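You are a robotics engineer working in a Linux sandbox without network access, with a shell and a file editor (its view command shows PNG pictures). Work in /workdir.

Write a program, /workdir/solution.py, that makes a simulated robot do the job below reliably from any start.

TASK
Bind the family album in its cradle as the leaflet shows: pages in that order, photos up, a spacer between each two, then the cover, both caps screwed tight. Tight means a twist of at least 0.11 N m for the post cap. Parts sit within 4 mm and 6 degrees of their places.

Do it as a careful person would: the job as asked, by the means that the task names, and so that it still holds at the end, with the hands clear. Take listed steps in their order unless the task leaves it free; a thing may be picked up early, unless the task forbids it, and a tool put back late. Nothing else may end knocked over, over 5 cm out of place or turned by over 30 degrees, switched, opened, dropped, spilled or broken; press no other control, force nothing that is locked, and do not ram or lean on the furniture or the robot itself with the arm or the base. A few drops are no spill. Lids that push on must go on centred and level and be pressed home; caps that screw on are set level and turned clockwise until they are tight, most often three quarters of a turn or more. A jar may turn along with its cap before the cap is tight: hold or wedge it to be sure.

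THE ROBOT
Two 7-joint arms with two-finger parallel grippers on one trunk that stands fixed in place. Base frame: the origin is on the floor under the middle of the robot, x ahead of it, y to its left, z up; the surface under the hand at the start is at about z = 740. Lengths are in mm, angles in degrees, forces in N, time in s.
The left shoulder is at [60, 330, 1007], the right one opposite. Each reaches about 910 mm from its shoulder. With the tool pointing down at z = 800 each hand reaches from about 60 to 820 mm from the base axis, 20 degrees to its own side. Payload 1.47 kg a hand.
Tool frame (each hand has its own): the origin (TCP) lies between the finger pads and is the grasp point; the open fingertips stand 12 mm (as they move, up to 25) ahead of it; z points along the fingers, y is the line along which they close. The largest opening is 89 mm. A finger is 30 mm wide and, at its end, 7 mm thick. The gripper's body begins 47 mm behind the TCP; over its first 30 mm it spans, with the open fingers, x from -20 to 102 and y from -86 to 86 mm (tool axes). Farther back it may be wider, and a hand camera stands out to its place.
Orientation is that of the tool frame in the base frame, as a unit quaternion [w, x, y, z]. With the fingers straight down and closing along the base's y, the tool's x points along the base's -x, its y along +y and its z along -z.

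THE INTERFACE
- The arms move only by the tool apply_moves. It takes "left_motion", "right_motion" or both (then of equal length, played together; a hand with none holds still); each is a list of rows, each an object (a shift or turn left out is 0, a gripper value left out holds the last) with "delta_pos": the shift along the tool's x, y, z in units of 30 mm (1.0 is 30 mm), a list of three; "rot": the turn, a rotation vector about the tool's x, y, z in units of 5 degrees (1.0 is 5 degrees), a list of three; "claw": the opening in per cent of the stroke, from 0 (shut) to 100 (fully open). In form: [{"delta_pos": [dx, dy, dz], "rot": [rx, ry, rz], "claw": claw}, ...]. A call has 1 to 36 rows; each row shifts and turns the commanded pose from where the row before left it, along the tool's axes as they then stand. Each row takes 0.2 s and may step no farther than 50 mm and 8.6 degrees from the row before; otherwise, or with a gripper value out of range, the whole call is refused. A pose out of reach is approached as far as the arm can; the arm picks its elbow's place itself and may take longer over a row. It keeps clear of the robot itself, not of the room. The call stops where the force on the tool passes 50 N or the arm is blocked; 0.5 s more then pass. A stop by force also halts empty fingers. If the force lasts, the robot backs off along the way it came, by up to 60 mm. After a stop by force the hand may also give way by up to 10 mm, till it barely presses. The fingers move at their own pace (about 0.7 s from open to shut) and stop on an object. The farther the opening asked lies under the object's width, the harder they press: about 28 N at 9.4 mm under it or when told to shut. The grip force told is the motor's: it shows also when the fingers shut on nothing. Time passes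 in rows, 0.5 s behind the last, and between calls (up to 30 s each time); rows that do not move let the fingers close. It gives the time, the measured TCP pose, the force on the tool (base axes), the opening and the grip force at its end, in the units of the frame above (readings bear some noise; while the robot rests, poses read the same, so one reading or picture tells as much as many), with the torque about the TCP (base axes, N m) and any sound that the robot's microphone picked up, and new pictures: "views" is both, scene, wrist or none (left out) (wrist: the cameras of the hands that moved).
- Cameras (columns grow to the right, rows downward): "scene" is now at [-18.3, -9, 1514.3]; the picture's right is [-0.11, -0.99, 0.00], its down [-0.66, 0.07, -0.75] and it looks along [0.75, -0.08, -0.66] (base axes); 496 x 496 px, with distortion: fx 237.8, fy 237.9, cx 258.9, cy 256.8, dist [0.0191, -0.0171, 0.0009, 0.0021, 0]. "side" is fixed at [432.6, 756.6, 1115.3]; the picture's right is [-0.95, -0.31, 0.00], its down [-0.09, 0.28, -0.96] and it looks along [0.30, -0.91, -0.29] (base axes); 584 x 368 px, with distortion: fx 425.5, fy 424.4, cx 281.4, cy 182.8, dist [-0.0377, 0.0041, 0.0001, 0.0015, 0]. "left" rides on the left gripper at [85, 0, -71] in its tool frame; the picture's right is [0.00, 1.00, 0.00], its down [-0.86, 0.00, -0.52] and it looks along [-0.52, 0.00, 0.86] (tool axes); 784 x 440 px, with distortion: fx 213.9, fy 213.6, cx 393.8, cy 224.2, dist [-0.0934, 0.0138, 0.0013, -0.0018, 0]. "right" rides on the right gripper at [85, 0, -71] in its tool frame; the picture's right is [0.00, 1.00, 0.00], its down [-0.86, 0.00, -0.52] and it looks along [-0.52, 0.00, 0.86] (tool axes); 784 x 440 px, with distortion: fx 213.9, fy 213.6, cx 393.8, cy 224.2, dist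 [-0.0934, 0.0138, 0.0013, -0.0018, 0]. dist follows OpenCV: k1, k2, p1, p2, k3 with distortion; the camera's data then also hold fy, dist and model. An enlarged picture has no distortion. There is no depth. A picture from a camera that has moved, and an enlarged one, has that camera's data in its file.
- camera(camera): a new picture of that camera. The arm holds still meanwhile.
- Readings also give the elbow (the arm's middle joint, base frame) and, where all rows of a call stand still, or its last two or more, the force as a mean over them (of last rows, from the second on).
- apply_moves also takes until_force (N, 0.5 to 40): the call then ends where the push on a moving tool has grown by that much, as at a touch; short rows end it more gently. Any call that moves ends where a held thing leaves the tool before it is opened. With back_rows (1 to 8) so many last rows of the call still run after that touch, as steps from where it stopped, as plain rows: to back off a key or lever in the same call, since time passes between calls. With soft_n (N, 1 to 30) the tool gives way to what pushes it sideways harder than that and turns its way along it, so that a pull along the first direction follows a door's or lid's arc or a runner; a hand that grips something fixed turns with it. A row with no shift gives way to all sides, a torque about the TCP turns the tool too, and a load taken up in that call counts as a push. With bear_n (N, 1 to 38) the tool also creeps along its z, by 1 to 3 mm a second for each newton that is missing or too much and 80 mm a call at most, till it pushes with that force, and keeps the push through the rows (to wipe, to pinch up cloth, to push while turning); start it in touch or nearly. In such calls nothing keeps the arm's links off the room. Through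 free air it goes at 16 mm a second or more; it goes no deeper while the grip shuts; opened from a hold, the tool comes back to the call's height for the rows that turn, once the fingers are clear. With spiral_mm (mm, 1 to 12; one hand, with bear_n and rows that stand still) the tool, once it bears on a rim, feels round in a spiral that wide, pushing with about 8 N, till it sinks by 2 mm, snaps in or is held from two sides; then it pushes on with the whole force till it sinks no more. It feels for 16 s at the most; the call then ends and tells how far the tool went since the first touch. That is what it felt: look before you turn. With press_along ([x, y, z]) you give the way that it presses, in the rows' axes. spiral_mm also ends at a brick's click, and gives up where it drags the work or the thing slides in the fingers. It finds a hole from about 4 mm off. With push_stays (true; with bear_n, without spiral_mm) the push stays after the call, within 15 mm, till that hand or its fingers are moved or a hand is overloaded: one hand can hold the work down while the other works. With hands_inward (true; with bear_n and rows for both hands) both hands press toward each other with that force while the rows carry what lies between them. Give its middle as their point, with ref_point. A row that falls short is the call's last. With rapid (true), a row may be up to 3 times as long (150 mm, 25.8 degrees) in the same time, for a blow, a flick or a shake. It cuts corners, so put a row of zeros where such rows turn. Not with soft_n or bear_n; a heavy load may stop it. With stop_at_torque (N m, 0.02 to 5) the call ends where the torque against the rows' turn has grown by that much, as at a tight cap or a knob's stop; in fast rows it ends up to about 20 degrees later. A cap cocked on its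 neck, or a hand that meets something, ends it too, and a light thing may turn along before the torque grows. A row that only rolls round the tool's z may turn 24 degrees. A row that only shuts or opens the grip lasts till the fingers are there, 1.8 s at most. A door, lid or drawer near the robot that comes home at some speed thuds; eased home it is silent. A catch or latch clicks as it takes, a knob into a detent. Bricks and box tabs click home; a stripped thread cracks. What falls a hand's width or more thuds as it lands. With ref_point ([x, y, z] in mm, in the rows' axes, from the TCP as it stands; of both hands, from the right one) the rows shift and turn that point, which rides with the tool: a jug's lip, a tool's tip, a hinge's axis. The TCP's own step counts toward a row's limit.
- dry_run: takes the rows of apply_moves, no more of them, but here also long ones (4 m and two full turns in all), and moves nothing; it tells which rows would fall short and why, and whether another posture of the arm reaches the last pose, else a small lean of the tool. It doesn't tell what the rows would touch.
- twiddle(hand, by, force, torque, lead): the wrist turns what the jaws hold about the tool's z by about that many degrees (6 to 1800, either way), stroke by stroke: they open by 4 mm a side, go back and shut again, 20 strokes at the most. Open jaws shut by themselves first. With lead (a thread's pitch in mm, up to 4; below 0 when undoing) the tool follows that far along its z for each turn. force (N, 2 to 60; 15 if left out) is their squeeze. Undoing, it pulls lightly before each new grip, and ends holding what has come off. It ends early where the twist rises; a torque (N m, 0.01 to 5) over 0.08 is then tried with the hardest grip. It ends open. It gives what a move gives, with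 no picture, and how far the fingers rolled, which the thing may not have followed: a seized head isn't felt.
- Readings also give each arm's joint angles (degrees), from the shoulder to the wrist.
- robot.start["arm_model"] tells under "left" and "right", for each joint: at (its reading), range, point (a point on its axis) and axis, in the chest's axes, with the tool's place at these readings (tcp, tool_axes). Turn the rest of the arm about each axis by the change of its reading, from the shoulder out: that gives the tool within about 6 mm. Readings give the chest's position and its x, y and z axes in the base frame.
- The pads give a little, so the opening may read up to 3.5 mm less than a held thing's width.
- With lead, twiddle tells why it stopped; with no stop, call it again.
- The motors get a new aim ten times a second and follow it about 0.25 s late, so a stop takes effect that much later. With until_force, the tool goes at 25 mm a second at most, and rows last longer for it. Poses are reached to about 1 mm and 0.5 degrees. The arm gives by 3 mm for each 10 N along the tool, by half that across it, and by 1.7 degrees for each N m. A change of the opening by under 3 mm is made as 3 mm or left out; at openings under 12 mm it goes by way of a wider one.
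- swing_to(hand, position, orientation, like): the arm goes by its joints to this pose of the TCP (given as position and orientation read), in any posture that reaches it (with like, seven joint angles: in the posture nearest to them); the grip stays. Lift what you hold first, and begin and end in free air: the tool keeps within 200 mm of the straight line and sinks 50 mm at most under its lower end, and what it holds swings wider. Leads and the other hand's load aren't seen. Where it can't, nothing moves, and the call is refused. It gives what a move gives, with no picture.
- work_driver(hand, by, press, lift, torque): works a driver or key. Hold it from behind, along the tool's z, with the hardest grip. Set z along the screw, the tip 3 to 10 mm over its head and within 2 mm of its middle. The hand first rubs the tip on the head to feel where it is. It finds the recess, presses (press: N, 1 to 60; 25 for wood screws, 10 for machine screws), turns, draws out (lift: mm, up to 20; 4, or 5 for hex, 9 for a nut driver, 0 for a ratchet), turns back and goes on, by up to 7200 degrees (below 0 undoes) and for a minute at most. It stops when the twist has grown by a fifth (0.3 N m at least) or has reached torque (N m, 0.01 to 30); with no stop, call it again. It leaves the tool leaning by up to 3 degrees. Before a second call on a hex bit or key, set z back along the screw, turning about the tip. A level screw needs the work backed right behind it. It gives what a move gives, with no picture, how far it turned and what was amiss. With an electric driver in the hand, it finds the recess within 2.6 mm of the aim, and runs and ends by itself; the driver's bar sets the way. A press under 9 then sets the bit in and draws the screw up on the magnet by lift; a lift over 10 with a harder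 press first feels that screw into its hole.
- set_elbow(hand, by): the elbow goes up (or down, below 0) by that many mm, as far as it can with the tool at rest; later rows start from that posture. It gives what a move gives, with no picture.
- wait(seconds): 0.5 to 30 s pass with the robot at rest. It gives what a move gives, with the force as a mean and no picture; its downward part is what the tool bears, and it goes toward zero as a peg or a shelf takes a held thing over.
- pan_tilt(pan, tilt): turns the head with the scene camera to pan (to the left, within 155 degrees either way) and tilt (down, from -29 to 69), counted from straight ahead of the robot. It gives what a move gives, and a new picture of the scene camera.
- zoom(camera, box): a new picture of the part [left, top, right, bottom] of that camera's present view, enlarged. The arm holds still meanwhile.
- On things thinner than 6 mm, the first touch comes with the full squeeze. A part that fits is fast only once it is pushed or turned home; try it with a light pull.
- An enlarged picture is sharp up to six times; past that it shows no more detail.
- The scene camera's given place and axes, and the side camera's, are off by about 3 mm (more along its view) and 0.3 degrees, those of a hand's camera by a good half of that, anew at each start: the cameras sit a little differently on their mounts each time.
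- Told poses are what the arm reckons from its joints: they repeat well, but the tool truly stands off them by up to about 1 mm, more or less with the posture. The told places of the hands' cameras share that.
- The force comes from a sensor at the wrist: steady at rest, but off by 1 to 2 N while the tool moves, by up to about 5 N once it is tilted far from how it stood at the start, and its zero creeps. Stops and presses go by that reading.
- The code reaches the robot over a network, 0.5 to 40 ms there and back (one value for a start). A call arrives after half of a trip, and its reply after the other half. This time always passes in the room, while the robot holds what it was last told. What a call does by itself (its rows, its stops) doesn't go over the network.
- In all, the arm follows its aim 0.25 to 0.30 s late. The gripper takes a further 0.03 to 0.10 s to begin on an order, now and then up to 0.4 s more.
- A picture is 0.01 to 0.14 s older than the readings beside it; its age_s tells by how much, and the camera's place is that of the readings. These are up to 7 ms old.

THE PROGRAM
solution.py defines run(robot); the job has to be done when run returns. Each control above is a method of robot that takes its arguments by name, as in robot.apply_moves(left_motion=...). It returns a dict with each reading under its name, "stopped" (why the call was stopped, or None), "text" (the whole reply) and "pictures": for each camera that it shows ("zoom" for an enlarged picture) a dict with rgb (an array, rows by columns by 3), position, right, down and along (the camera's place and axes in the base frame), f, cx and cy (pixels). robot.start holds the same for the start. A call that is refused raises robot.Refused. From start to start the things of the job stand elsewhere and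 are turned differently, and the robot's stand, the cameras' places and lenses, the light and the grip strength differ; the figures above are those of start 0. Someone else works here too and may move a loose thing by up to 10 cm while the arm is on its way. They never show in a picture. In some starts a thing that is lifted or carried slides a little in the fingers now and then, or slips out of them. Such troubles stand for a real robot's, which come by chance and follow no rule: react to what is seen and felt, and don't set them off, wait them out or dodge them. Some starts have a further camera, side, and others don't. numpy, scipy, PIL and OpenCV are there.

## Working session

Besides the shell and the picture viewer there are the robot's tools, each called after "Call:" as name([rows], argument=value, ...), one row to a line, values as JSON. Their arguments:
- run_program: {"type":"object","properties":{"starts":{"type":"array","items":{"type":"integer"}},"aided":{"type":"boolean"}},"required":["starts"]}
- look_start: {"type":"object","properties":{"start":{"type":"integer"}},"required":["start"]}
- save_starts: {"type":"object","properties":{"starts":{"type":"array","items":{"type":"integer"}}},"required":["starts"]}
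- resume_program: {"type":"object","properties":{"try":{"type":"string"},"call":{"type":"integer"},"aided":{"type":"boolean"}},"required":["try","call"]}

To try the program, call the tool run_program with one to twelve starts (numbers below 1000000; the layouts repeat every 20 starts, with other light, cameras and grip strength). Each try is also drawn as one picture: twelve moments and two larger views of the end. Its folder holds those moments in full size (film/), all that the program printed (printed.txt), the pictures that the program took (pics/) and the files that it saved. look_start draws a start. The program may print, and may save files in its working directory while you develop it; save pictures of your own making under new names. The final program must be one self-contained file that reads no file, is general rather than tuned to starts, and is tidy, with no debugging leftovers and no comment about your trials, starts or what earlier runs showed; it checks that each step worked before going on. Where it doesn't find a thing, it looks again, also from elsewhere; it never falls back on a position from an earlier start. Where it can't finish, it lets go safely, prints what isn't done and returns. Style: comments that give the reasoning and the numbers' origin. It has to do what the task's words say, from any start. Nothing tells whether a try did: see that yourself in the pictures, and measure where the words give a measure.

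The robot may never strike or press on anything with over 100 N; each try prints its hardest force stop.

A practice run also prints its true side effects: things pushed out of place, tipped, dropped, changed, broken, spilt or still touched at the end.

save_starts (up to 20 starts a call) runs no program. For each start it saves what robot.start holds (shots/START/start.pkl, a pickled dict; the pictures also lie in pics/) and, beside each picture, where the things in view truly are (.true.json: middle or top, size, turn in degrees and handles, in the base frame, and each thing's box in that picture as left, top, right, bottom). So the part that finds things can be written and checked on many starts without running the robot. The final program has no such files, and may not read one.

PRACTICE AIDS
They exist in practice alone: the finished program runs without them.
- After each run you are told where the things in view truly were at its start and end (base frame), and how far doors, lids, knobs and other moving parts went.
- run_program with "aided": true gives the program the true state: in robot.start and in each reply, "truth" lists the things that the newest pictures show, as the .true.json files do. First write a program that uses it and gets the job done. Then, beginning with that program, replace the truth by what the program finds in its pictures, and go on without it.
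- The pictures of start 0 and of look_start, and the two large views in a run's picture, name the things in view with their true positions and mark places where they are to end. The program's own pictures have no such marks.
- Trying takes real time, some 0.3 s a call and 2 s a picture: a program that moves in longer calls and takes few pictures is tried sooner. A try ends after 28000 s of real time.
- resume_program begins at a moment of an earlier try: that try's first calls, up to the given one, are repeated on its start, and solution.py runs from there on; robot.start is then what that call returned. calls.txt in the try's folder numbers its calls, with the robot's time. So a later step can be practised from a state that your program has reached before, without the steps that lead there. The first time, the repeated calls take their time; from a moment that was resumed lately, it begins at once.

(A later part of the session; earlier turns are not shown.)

```bash
cd /workdir && cat src/d_things.py src/e_holds.py
```

```text
# ---------------------------------------------------------------- the things

# Heights: the table's is given; the others are measured up from it on the parts.
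TABLE = 740.0
BACK_TOP = TABLE + 48
POST_TIP = TABLE + 75
SHOULDER = POST_TIP - 7      # the 5 mm thread ends on the 6 mm shaft
RACK_TOP = TABLE + 190
FENCE_TOP = TABLE + 50
RAIL_TOP = TABLE + 15
TRAY_FLOOR = TABLE + 5
PAGE, COVER, SPACER, CAP_HEIGHT = 2.0, 3.0, 3.0, 11.0   # thicknesses
SPACER_WIDTH, CAP_WIDTH = 22.0, 20.0
RAILS = np.array([-5.0, 50])                            # across the tray, from its middle
PAIR = np.array([[-40.0, 0, 0], [40, 0, 0]])            # posts, and holes, about their middle

# A sheet's frame: origin in the middle of the photo side, x from the holes to the free
# end, z out of the photos.  Its holes' frame has x along them, like the posts' frame.
SHEET_CORNERS = np.array([[x, y, 0.0] for x in (-90, 90) for y in (-65, 65)])
SHEET_HOLES = Pose([-78, 0, 0], axes(Y, Z))


def sheet_end(depth, count):
    """The free end of a sheet, with so much of both sides."""
    return Outline(edge((90 - depth, -65), (90, -65), count), edge((90, -65), (90, 65), 12),
                   edge((90, 65), (90 - depth, 65), count), thickness=PAGE, shade=0.6)


def holes(count):
    return [ring(x, 0, -4, count) for x in PAIR[:, 0]]


SHEET = Outline(*box(90, 65, (14, 10)), thickness=PAGE)
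HOLES = Outline(*holes(16), thickness=PAGE)
BOUND_END = Outline(*holes(16), edge((65, -30), (65, 12), 6), edge((65, 12), (-65, 12), 12),
                    edge((-65, 12), (-65, -30), 6), thickness=PAGE)
STRIP = Outline(*box(65, 11, (8, 3)), thickness=SPACER)
HOLED_STRIP = Outline(*box(65, 11, (16, 8)), *holes(16), thickness=SPACER)
CAP = Outline(ring(0, 0, CAP_WIDTH / 2, 32), thickness=CAP_HEIGHT - 1)
CAP_FACE = Outline(ring(0, 0, CAP_WIDTH / 2 - 0.9, 32))   # inside the chamfer
BORE = Outline(ring(0, 0, -2.6, 16))
CAP_SIDE = Outline(*box(CAP_HEIGHT / 2, CAP_WIDTH / 2, (5, 10)))   # lying with its axis along x
TRAY = Outline(*box(100, 100, (8, 8)), thickness=15)
LEAFLET = Outline(*box(210, 148.5, (8, 6)))   # an A3 board
FENCE = Outline(edge((74.4, -100), (74.4, 21.4), 8), edge((74.4, 21.4), (-74.4, 21.4), 12),
                edge((-74.4, 21.4), (-74.4, -100), 8))   # the cradle's, about the posts' right place
ENDPAPER = Outline(*box(60.5, 75.6, (8, 10)))   # on the album's back; its middle is 88.4 from the posts


def tinted(colour, brightness, ratios):
    """How like a colour each pixel is, given how far brightness and ratios may stray."""
    spread = np.array([brightness, ratios, ratios])
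    return lambda image: 1 / (1 + (((image - colour) / spread) ** 2).sum(-1) ** 2)


WHITE = tinted((5.45, 0.05, 0.14), 0.8, 0.22)
GREY = tinted((4.7, 0.12, 0.1), 0.9, 0.21)
WOOD = tinted((5.3, 0.17, 0.33), 0.6, 0.22)
BRASS = tinted((4.9, 0.3, 0.95), 2.0, 0.42)


def pale_wood(image):
    """Strong light washes the wood out to white."""
    return np.maximum(WOOD(image), WHITE(image))


def colour_at(view, points):
    pixels = view.project(points).astype(np.float32)[None]
    return np.median(cv2.remap(view.tones, pixels, None, cv2.INTER_LINEAR)[0], axis=0)


def sheet_colour(view, pose):
    """The colour of the margin at the free end, which no photo covers."""
    return colour_at(view, pose @ [[86, y, 0] for y in range(-56, 57, 8)])


def colour_gaps(wanted, seen):
    """Squared differences of all pairs of colours; brightness counts half."""
    return (((np.array(wanted)[:, None] - np.array(seen)) * [0.5, 1, 1]) ** 2).sum(-1)


def brass_only(view, point, size):
    """The view with small brass things white and all else black.  Brass is yellower
    than any page, or else glints; both count from the surroundings' median colour."""
    around = tones(cv2.medianBlur(view.rgb, min(2 * int(size * view.scale(point) / 2) + 1, 201)))
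    lead = view.tones - around
    yellow = lead[..., 2] / np.maximum(0.9 - around[..., 2], 0.3)
    glint = lead[..., 0] / np.clip(5.5 - around[..., 0], 0.25, 0.7)
    share = np.clip((np.maximum(yellow, 0) + np.maximum(glint, 0) - 0.2) / 0.6, 0, 1)
    bare = copy.copy(view)
    bare.tones = share[..., None] * np.float32([0.5, 0, 0])
    return bare


def post_outline(view, spine, posts, lowest):
    """The posts' silhouette, drawn in the plane of their tips: each slice of a post is
    a disc there, shifted toward the camera's foot."""
    eye = spine.inverse() @ view.pose.p
    slices = [(0, 1.7), (0.9, 2.65)] + [(d, 2.65 if d < 7 else 3) for d in np.arange(2, lowest, 0.5)]
    parts = []
    for post in posts:
        toward = unit((eye - post) * [1, 1, 0])
        discs = [((eye + (post - depth * Z - eye) * eye[2] / (eye[2] + depth)) * [1, 1, 0],
                  radius * eye[2] / (eye[2] + depth)) for depth, radius in slices]
        centres, radii = (np.array(column) for column in zip(*discs))
        out = np.array([turn(Z, a) @ -toward for a in np.linspace(-80, 80, 11)])
        outermost = np.argmax(out @ centres.T + radii, axis=1)
        parts.append((centres[outermost] + radii[outermost, None] * out, out))
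        for side in (np.cross(Z, toward), np.cross(toward, Z)):
            down = np.linspace(2, len(slices) - 1, 4).astype(int)
            parts.append((centres[down] + radii[down, None] * side, np.tile(side, (4, 1))))
    return Outline(*parts)


def standing(x, y, lean=3):
    """A sheet in the rack, holes down, facing the robot and leaning back."""
    return Pose([x, y, RACK_TOP - 90], turn(Y, lean) @ axes(Z, -X))


def read_leaflet(view, pose):
    """The colours of the pages in the order of the steps, then the cover's.

    The steps fill a grid of panels, 101.5 by 86 mm; 2, 4, 6 and 8 each show a page.
    Its bare margin beside the holes runs from (-70, 85) to (-79, 64) in panel 2."""
    margin = np.linspace([-70, 85, 0], [-79, 64, 0], 9)
    margin = np.vstack([margin + dx * X for dx in (-2, 0, 2)])
    pages = [margin + [203 * column, -86 * row, 0] for row in (0, 1) for column in (0, 1)]
    cover = np.linspace([125, -85, 0], [175, -85, 0], 9)   # in the last panel, from above
    return [colour_at(view, pose @ points) for points in pages + [cover]]


def find_posts(view, guess, reach, stack_top, posts=PAIR):
    """The posts' frame (at their tips, x from the near to the far one), or None.
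    A single post tells neither the turn nor the depth."""
    view, visible = brass_only(view, guess.p, 18), min(POST_TIP - stack_top, 12)
    both = len(posts) - 1
    for reach, step, turns in ((reach, 1.2, both * reach / 3), (2, 0.5, both * 1.5)):
        score, guess = scan(view, post_outline(view, guess, posts, visible), guess, reach, step,
                            spread(turns, step), lambda image: 2 * image[..., 0])[0]
    pose, share = refine(view, post_outline(view, guess, posts, visible), guess,
                         (2, 2, 2 * both, 0, 0, 2 * both), 0.8)
    DBG(score, share, pose)
    return pose if score > 0.28 and share > 0.6 else None


def locate(view, outline, guess, reach, turns, step, slack, tint=None, plane=np.eye(3), least=0.5):
    """The pose of a thing within `reach` mm and `turns` degrees of a guess, or None."""
    size = np.linalg.norm(outline.rim, axis=1).max()
    score, pose = scan(view, outline, guess, reach, step, spread(turns, np.degrees(step / size)),
                       tint, plane)[0]
    pose, share = refine(view, outline, pose, slack, 1.5 * step, tint)
    DBG(_sys._getframe(1).f_code.co_name, score, share, pose, 'moved', guess.inverse() @ pose)
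    return pose if score > least and share > 0.6 else None


# ---------------------------------------------------------------- holds

LAY_TILT = 9   # free end up, so that the lower finger (12.5 thick) clears the stack

# The left hand holds a sheet by its near edge, on the bare part beside the small photo.
# Its tip lies deep enough for the sheet to balance on that finger and on its bound end.
SIDE_GRIP = Pose([45, -31, 0], turn(Z, -12) @ axes(-X, Y)).backed(TIP)
CARRY_HEIGHT = RACK_TOP + 35   # clears the other sheets even if this one slides a little
HANDOVER = Pose([520, -40, TABLE + 295], axes(Z, Y))   # upright between the arms, holes down


def top_grip(slant):
    """The right hand's hold on a sheet's free end: 22 mm deep, beside the photos."""
    return Pose([68 + slant ** 2 / 125, -25, 0], turn(Z, -slant) @ axes(Y, -X)).backed(TIP)


def lifted(tool, grip, z, way=Z):
    """The tool pose moved till the held sheet's lowest corner is at this height."""
    lowest = (tool @ grip.inverse() @ SHEET_CORNERS)[:, 2].min()
    return tool.shifted((z - lowest) / way[2] * way)


def plan_draw(hand, sheet):
    """How to draw a sheet: the hold, and the tool's poses at the grip, out of the slot
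    and over the rack.  The sheet is first stood nearly upright, so that it would fall
    back into its slot.  Where the arm is too short to lift it straight up, the hold
    slants, the sheet is tipped forward, and it turns in its plane as it rises."""
    lean = np.degrees(np.arcsin(sheet.R[2, 2]))
    plans = []
    for tip, slant in itertools.product((0, 1.5, 3, 4), (0, 12, -12, 25, -25)):
        grip = top_grip(slant)
        tipped = sheet.turned(sheet.R[:, 1], min(2 - tip - lean, 0), sheet @ [-90, 0, 0])
        up, across, normal = tipped.R.T
        hold = tipped @ grip
        for lift, swing, shift in itertools.product(
                (45, 34), (0, 30, -30, 60, -60, 80, -80), (0, 50, -50, 100, -100)):
            free = hold.shifted(lift * up)   # the slots are 26 deep
            out = lifted(free.turned(normal, -swing).shifted(shift * across), grip, CARRY_HEIGHT, up)
            path = [free.toward(out, share) for share in np.linspace(0, 1, 7)]
            dips = any(lifted(pose, grip, TABLE + 7 + lift).p[2] > pose.p[2] for pose in path)
            if dips or abs(slant + swing) > 95:
                continue
            strain = max(hand.stretch(pose) for pose in path + [hold, HANDOVER @ grip]) - EASY_STRETCH + 8
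            cost = (3 * max(strain, 0) + tip ** 2 + abs(slant) / 3 + abs(swing) / 8
                    + abs(shift) / 25 - lift / 2)
            plans.append((cost, grip, hold, free, out))
    return min(plans, key=lambda plan: plan[0])[1:]


def overhead(hand, point, height):
    """The tool pose from which its camera looks straight down on a point."""
    R = downward(hand.azimuth(point), 31)
    return Pose(point + height * Z - R @ LENS, R)


def pinch(point, camera_heading, lean, ahead=0):
    """Fingers down with their lowest corner at the point's height, and the middle of
    their 32 mm wide ends `ahead` of it."""
    middle = point + ahead * level(camera_heading) + 15 * abs(np.sin(np.radians(lean))) * Z
    return Pose(middle, downward(camera_heading, lean)).backed(TIP)


def rods(pose, radius, *lines):
    """Obstacles for the fingers: level lines (x, y, x, y in a pose's frame), so thick."""
    return [(*(pose @ [[x0, y0, 0], [x1, y1, 0]])[:, :2], radius) for x0, y0, x1, y1 in lines]


def room(tool, width, held, obstacles):
    """How far the fingers' ends (32 by 7) stay from obstacles as they shut on a part."""
    ends = (tool @ [[x, side * y, TIP] for x in range(-16, 17, 4) for side in (-1, 1)
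                    for y in np.linspace(held / 2, width / 2 + 7, 5)])[:, :2]
    gaps = []
    for a, b, radius in obstacles:
        share = np.clip((ends - a) @ (b - a) / ((b - a) @ (b - a) + 1e-6), 0, 1)
        gaps.append(np.linalg.norm(ends - a - np.outer(share, b - a), axis=1).min() - radius)
    return min(gaps)


def upright(pose, z):
    return Pose([*pose.p[:2], z], turn(Z, heading(pose.R[:, 0])))


class Sheet:
    """A page or the cover."""

    def __init__(self, name, colour, thickness):
        self.name, self.colour, self.thickness = name, colour, thickness
        self.shades = [tinted(colour, 0.8, 0.27),
                       tinted([min(colour[0] + 0.4, 5.5), *(0.4 * colour[1:])], 0.5, 0.2)]
        self.pose = None   # in the rack

    def tint(self, image):
        """Its colour on the leaflet, or that colour washed out by strong light."""
        return np.maximum(*(shade(image) for shade in self.shades))
```

```bash
cd /workdir && cat src/f_job.py
```

```text
# ---------------------------------------------------------------- the job

class Job:
    def __init__(self, robot):
        self.cell = Cell(robot)
        self.left, self.right = self.cell.left, self.cell.right
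        self.sheets = []          # those still to come
        self.top = None           # the last one laid
        self.stack_top = BACK_TOP
        self.spine = None         # the posts' frame, as last seen
        self.tray = None
        self.vacant = None        # a place on its rails from which a spacer was taken
        self.capped = []          # the posts that bear a tight cap
        self.riding = 0           # the album's side that stands too high: -1 near, 1 far
        self.again = 0            # how often the present step has gone wrong
        self.let_go = False       # whether its part has been left on the posts

    # ------------------------------------------------------------ trouble

    def attempt(self, name, step):
        """Do a step, afresh after each trouble; tells whether it is done."""
        self.let_go = False
        for self.again in range(8):
            try:
                step()
                return True
            except (Trouble, ValueError, cv2.error) as why:
                print(f"{name}: {why}")
                DBG('TROUBLE', name, why)
            self.clear(keep_sheet=True)
        return False

    def clear(self, keep_sheet=False):
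        """Put back what the hands hold, and take them out of the way.  A sheet that has
        got as far as the handover is kept as long as there is hope."""
        for hand in sorted((self.left, self.right), key=lambda hand: hand.holds):
            try:
                if keep_sheet and hand.holds and (self.sheet_offered or self.sheet_passed):
                    continue
                if hand.holds:
                    hand.put_back()
                if not self.parked(hand):
                    hand.load = None
                    hand.grip(hand.width + 8)
                    hand.move(hand.aim.backed(70), speed=80)
            except Trouble as why:
                print(why)
            try:
                self.park(hand)
            except Trouble as why:
                print(why)

    @property
    def sheet_offered(self):
        return self.right.holds and (self.right.pose @ self.right.load).gap(HANDOVER)[0] < 15

    @property
    def sheet_passed(self):
        return self.left.holds and self.left.width < 10

    def check_hold(self, hand, width, name):
        # The pads give, so the opening may read less than a thick thing's width.
        if not max(width / 2, width - 4) < hand.width < width + 4:
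            raise Trouble(f"{name} is not in the {hand.name} hand")

    # ------------------------------------------------------------ finding

    def rest(self, hand):
        """Out to the side, an arm is in the way of neither the other nor the head.
        A swing does not tip a load, so the left hand stays level with a sheet."""
        if hand is self.left and self.sheet_passed:
            return Pose([430, 560, TABLE + 380], turn(Z, 50) @ (HANDOVER @ SIDE_GRIP).R)
        return Pose([330, -480 * hand.side, TABLE + 360], downward(0))

    def parked(self, hand):
        return hand.aim.gap(self.rest(hand))[0] < 5

    def park(self, hand):
        if not self.parked(hand):
            hand.rise(TABLE + 320 + 60 * hand.holds)
            hand.swing(self.rest(hand))

    def overviews(self):
        """Pictures of the whole table, each from another place."""
        table = [[400, -520, TABLE], [400, 540, TABLE],
                 [1100, -400, TABLE + 270], [1100, 400, TABLE + 270]]
        self.park(self.right)
        self.park(self.left)
        for aside in (0, 200):
            self.cell.turn_head(np.array([650, aside, TABLE + 60]))
            yield self.cell.look("scene", table, aside)
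        for hand in (self.right, self.left):
            if not hand.holds:
                hand.swing(Pose([400, -150 * hand.side, TABLE + 400], downward(0, 55)))
                yield self.cell.look(hand.name, table, 0)
                self.park(hand)

    def seek(self, what, finder):
        for view in self.overviews():
            found = finder(view)
            if found is not None:
                self.park(self.right)
                self.park(self.left)
                return found
        raise Trouble(f"{what} cannot be seen")

    def see_leaflet(self, view):
        guess = Pose([900, 0, TABLE + 131], turn(Y, 30) @ axes(-Y, -X))   # it leans back by 30 degrees
        score, pose = scan(view, LEAFLET, guess, 320, 8, spread(36, 3), WHITE)[0]
        view = self.cell.look(view.camera, pose @ LEAFLET.rim, 30)
        pose, share = refine(view, LEAFLET, pose, (8, 8, 8, 2, 1, 3), 10)
        DBG(score, share)
        return read_leaflet(view, pose) if score > 0.65 and share > 0.6 else None

    def see_rack(self, view):
        """The clearest sheet gives the rack's line, along which the others stand.  They are
        matched to the leaflet all at once: a cast of the light then cancels out."""
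        def tint(image):
            return np.max([sheet.tint(image) for sheet in self.sheets], axis=0)

        outline = sheet_end(28, 4)
        _, first = scan(view, outline, standing(580, -280), 280, 4, spread(40, 4), tint)[0]
        line = turn(Z, heading(first.R[:, 1]) - 90)
        view = self.cell.look(view.camera, [first @ [90, 0, 0] + x * line[:, 0] for x in (-150, 150)], 90)
        # A photo's edge may outscore a dark sheet, so some spare outlines take part.
        scores, poses = zip(*scan(view, outline, first, (200, 14), 2, spread(4, 2), tint, line,
                                  len(self.sheets) + 3, 24))
        gaps = colour_gaps([sheet.colour for sheet in self.sheets], [sheet_colour(view, pose) for pose in poses])
        matches = linear_sum_assignment(gaps - scores)[1]
        DBG([(round(scores[i], 2), round(gaps[k, i], 2)) for k, i in enumerate(matches)])
        if min(scores[i] for i in matches) < 0.45:
            return None
        for sheet, i in zip(self.sheets, matches):
            sheet.pose = poses[i]
        return True

    def see_tray(self, view):
        anywhere = Pose([620, 200, RAIL_TOP])
        score, tray = scan(view, TRAY, anywhere, 320, 5, spread(45, 3), pale_wood)[0]
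        DBG(score, tray)
        return tray if score > 0.5 else None

    def see_album(self, view, guess, reach, turns, step, least):
        """The posts' frame, from the topmost sheet or else from the endpaper."""
        outline, tint, to_posts = ENDPAPER, WHITE, Pose([0, 88.4, 0])
        if self.top is not None:
            outline, tint, to_posts = SHEET, self.top.tint, SHEET_HOLES
        guess = guess.at_height(self.stack_top) @ to_posts.inverse()
        found = locate(view, outline, guess, reach, turns, step, (5, 5, 0, 0, 0, 4), tint, least=least)
        return None if found is None else (found @ to_posts).at_height(POST_TIP)

    def find_album(self):
        anywhere = Pose([620, 90, 0])
        self.spine = self.seek("the album", lambda view: self.see_album(view, anywhere, 300, 30, 4, 0.55))

    def view_album(self):
        """Look down on the album with the right hand, and seek it if it is gone."""
        hand = self.right
        self.park(self.left)
        for _ in range(2):
            hand.rise(TABLE + 200)
            hand.move(overhead(hand, self.spine @ [0, -55, -7], 210 + 10 * self.again), width=STROKE)
            view = self.cell.look("right", self.spine @ SHEET_HOLES.inverse() @ SHEET_CORNERS, 45)
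            spine = self.see_album(view, self.spine, 20, 4, 2, 0.3)
            if spine is not None:
                self.spine = spine
                return view
            self.find_album()
        raise Trouble("the album cannot be seen from above")

    def see_posts(self, camera, reach, posts=PAIR):
        view = self.cell.look(camera, self.spine @ posts, reach + 8)
        spine = find_posts(view, self.spine.at_height(POST_TIP), reach, self.stack_top, posts)
        if spine is None:
            raise Trouble("the posts are not where they were")
        self.spine = spine

    def calibrate(self, hand):
        """A hand's camera sits up to 4 mm off its told place.  Seen at three rolls of
        the wrist, the endpaper seems to circle by that error; its height gives the rest."""
        paper = self.spine.at_height(BACK_TOP) @ Pose([0, -88.4, 0])

        def pose(lean, roll=0):
            return Pose(paper.p, downward(hand.azimuth(paper.p), lean) @ turn(Z, roll)).backed(65)

        lean = hand.least_lean(pose)
        hand.move(pose(lean).at_height(TABLE + 280).shifted([-80, 0, 0]), width=STROKE)
        rows, seen = [[0, 0, 10, 0, 0, 0]], [[10 * BACK_TOP]]
        for roll in (0, 75, -75):
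            hand.move(pose(lean, roll))
            view = self.cell.look(hand.name, paper @ ENDPAPER.rim, 20)
            found = locate(view, ENDPAPER, paper, 21, 2, 3, (5, 5, 5, 0, 0, 3), WHITE, least=0.4)
            if found is None:
                raise Trouble("the album has moved")
            rows.append(np.hstack([np.eye(3), -hand.pose.R]))
            seen.append(found.p)
        solution, misfit = np.linalg.lstsq(np.vstack(rows), np.concatenate(seen), rcond=None)[:2]
        DBG(solution, misfit)
        if misfit[0] > 4:
            raise Trouble("the album has moved")
        hand.mount_error += solution[3:]
        hand.move(pose(lean))
        self.park(hand)
        self.spine = upright(Pose(solution[:3], found.R), POST_TIP) @ Pose([0, 88.4, 0])

    def get_ready(self):
        colours = self.seek("the leaflet", self.see_leaflet)
        self.sheets = [Sheet(f"page {i + 1}", colour, PAGE) for i, colour in enumerate(colours[:4])]
        self.sheets.append(Sheet("the cover", colours[4], COVER))
        self.tray = self.seek("the tray", self.see_tray)
        self.find_album()
        self.calibrate(self.left)
        self.calibrate(self.right)

    def check_stack(self, hand, outline, thickness, tint):
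        """A sheet or spacer has to lie flat on the stack: only with both posts through
        its holes can it lie that low.  If so, it counts to the stack."""
        guess = self.spine.at_height(self.stack_top + thickness)
        view = self.cell.look(hand.name, guess @ outline.rim, 32)
        found = locate(view, outline, guess, (10, 28), 3, 1, (2, 2, 4, 0, 2, 2), tint, least=0.35)
        if found is None or np.abs((found @ PAIR)[:, 2] - guess.p[2]).max() > 4:
            raise Trouble("it does not lie on the posts")
        self.stack_top += thickness
        self.spine = upright(found, POST_TIP)

    # ------------------------------------------------------------ sheets

    def add_sheet(self):
        sheet, hand = self.sheets[0], self.right
        if self.let_go:
            hand.move(overhead(hand, self.spine.p, 210 + 15 * self.again), width=STROKE)
        else:
            if self.sheet_passed:
                self.view_album()
                self.park(hand)
                self.left.swing(HANDOVER @ SHEET_HOLES @ self.left.load.inverse())
            else:
                if not self.sheet_offered:
                    self.draw_sheet(sheet)
                self.pass_sheet(sheet)
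            self.lay_sheet(sheet)
        self.check_stack(hand, BOUND_END, sheet.thickness, sheet.tint)
        self.top = self.sheets.pop(0)
        hand.rise(TABLE + 300)

    def draw_sheet(self, sheet):
        """Take a sheet out of the rack with the right hand."""
        hand = self.right
        if sheet.pose is None:
            self.seek(sheet.name, self.see_rack)
        grip = plan_draw(hand, sheet.pose)[0]
        # From 35 mm before the sheet the camera sees its face, and so its lean.
        lookout = (sheet.pose @ grip).shifted(75 * Z + 35 * sheet.pose.R[:, 2]).turned(sheet.pose.R[:, 1], -15)
        self.park(self.left)
        self.park(hand)
        hand.swing(lookout.shifted([-50, 0, 50]))
        hand.move(lookout, width=18)
        view = self.cell.look("right", sheet.pose @ SHEET_CORNERS, 35)
        guess, sheet.pose = sheet.pose, None
        score, guess = scan(view, sheet_end(60, 5), guess, 20, 1.5, spread(4, 1), sheet.tint)[0]
        pose, share = refine(view, sheet_end(130, 12), guess, (1.5, 4, 6, 3, 4, 0), 3)
        gaps = colour_gaps([other.colour for other in self.sheets], [sheet_colour(view, pose)])
        DBG(score, share, pose @ [90, 0, 0], np.degrees(np.arcsin(pose.R[2, 2])), gaps.ravel())
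        # Should the rack have been shifted, this would be a neighbour, whose colour fits
        # better by 0.06 or more; the cameras' own differences make up to 0.02.
        if score < 0.35 or share < 0.6 or gaps[0] > gaps.min() + 0.02 + 0.004 * self.again:
            raise Trouble("it is not where it was seen")
        sheet.pose = pose = pose.shifted((RACK_TOP - (pose @ [90, 0, 0])[2]) * Z)
        pose = pose.backed(sheet.thickness / 2)
        grip, hold, free, out = plan_draw(hand, pose)
        # The sheets lean back, so the gap behind may be the narrower: keep 2 mm forward.
        astride = Pose((pose @ grip).p + 2 * pose.R[:, 2], hold.R)
        hand.move(astride.shifted(34 * pose.R[:, 0]), speed=100)
        if hand.move(astride, until_force=5):
            raise Trouble("the fingers met something beside it")
        hand.move(hold, speed=30, width=8)
        hand.grip(0)
        self.check_hold(hand, sheet.thickness, "it")
        hand.load, hand.way_back = grip.inverse(), [hold]
        # Draw it in before turning it, which takes reach.
        near = Pose([440, -230, out.p[2]], out.R)
        path = [lifted(near.toward(HANDOVER @ grip, share), grip, CARRY_HEIGHT - 20 * share ** 2)
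                for share in np.linspace(0, 1, 11)]
        hand.carry(free, speed=50)
        hand.carry(out, speed=100, spin=30)
        hand.carry(*path)
        self.check_hold(hand, sheet.thickness, "it")

    def pass_sheet(self, sheet):
        """From the right hand to the left, whose camera first sees how it hangs."""
        left, right = self.left, self.right
        guess = right.pose @ right.load
        for back, aside in ((75, 160), (100, 120), (50, 200)):
            left.swing((guess @ SIDE_GRIP).backed(back).shifted(aside * Y))
            view = self.cell.look("left", guess @ SHEET_CORNERS, 40)
            pose = locate(view, SHEET, guess, 36, 20, 3, (5, 5, 1, 0, 0, 4), sheet.tint, guess.R, 0.27)
            if pose is not None:
                break
        else:
            raise Trouble("it cannot be seen in the right hand")
        take = pose.backed(sheet.thickness / 2) @ SIDE_GRIP
        # The upper arm passes the upright here, where rows may spin the shoulder to its end.
        left.swing(take.backed(75))
        left.grip(30)
        left.move(take, speed=80)
        left.grip(0)
        self.check_hold(left, sheet.thickness, "it")
        left.load, right.load = left.pose.inverse() @ pose @ SHEET_HOLES, None
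        # Should all else fail, it can be left lying on top of the posts.
        left.way_back = [self.over_posts(sheet, z) for z in (POST_TIP, TABLE + 250)]
        right.grip(30)
        right.move(right.aim.backed(40), right.aim.backed(40).shifted([-40, -170, -30]))

    def over_posts(self, sheet, z, aside=0):
        """The left hand's pose with the sheet's underside this high at the holes."""
        place = self.spine.at_height(z + sheet.thickness) @ Pose([0, aside, 0], turn(X, -LAY_TILT))
        return place @ self.left.load.inverse()

    def see_holes(self, sheet):
        """How the sheet lies in the left hand; the wider search is for one that has slid."""
        guess = self.left.pose @ self.left.load
        for reach, turns in ((8, 4), (45, 20)):
            view = self.cell.look("right", guess @ PAIR, reach + 22)
            found = locate(view, BOUND_END, guess, reach, turns, 1.5, (3, 3, 3, 0, 0, 3),
                           sheet.tint, guess.R, 0.3)
            if found is not None:
                found, share = refine(view, HOLES, found, (1, 1, 2, 0, 0, 1), 1)
                DBG(share, guess.inverse() @ found)
                if share > 0.7:
                    self.left.load = self.left.pose.inverse() @ found
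                    return
        raise Trouble("its holes cannot be seen")

    def line_up(self, place, see):
        """Bring the holes of what the left hand holds over the posts, look and correct.
        Holes of 8 mm take the posts' 3.4 mm tips from 2.3 mm off."""
        hand = self.left
        for _ in range(4):
            hand.move(place(POST_TIP + 11), place(POST_TIP + 4.5), speed=60)
            see()
            off = np.abs(hand.pose @ hand.load @ PAIR - self.spine @ PAIR)[:, :2].max()
            DBG(off)
            if off < 0.85:
                break
        if off > 1.5:
            raise Trouble("it does not stay over the posts")

    def lay_sheet(self, sheet):
        left, right = self.left, self.right
        beside = self.over_posts(sheet, POST_TIP + 25, -38)
        left.move(beside.at_height(TABLE + 270))
        left.move(beside)
        lookout = overhead(right, self.spine @ [0, -5, 0], 210)
        right.move(lookout.shifted(60 * Z), lookout, width=STROKE)
        self.see_posts("right", 15)
        left.move(self.over_posts(sheet, POST_TIP + 16), speed=80)
        self.see_holes(sheet)
        self.line_up(lambda z: self.over_posts(sheet, z), lambda: self.see_holes(sheet))
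        free = left.read("ft_torque")
        left.move(self.over_posts(sheet, max(self.stack_top + 3.5, BACK_TOP + 9)), speed=15)
        DBG(left.read("ft_torque") - free)
        # Caught on a post's tip, the sheet twists the hand with some 0.4 N m.
        if (left.read("ft_torque") - free) @ self.spine.R[:, 0] > 0.25:
            raise Trouble("it does not go over the posts")
        bound, left.load, self.let_go = left.pose @ left.load, None, True
        left.grip(sheet.thickness + 5)
        # Slide out under the free end: drawn back, the finger would let the sheet tip off a post.
        out = left.aim.shifted(-76 * bound.R[:, 1]).turned(bound.R[:, 0], 2, bound.p)
        left.move(out, speed=100)
        left.move(out.backed(70), out.backed(70).shifted([0, 60, 120]))

    def nudge(self, hand, start, end, facing):
        """Push the album with the sides of the open fingers, 16 mm from their middle."""
        def beside(point, lean):
            return pinch(point - 16 * unit(end - start), facing, lean)

        lean = hand.least_lean(lambda lean: beside(start, lean))
        hand.move(beside(start, lean).shifted(45 * Z), width=70)
        if hand.move(beside(start, lean), until_force=4):
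            raise Trouble("the fingers met something beside the album")
        hand.move(beside(end, lean), speed=10, until_force=3)
        hand.move(beside(start, lean), beside(start, lean).shifted(45 * Z), speed=80)

    def square_up(self):
        """The finger drags the loose album a little with each sheet: push it home again."""
        for _ in range(4):
            view = self.view_album()
            guess = self.spine.at_height(FENCE_TOP) @ Pose([0, 15, 0])
            home = locate(view, FENCE, guess, (6, 22), 3, 2, (3, 3, 0, 0, 0, 3), pale_wood, least=0.35)
            if home is None:
                raise Trouble("the cradle cannot be seen")
            creep = (home.inverse() @ self.spine.p)[1]
            DBG(home.inverse() @ self.spine)
            if creep > -1.5:
                return
            # The sheets' free ends lie 168 mm from the posts.
            self.nudge(self.right, *(home @ [[0, y - 168, -1] for y in (creep - 8, 0.5)]), heading(home.R[:, 1]))
        raise Trouble("the album does not go home in its cradle")

    def push_off_fence(self, side):
        """One side of the album rides on the cradle's fence: push it in, just over the fence."""
        self.view_album()
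        self.park(self.right)
        path = self.spine.at_height(FENCE_TOP + 2) @ [[side * (65 + x), -40, 0] for x in (14, -4)]
        self.left.move(overhead(self.left, self.spine.p, 260))
        self.nudge(self.left, *path, heading(self.spine.R[:, 0]))
```

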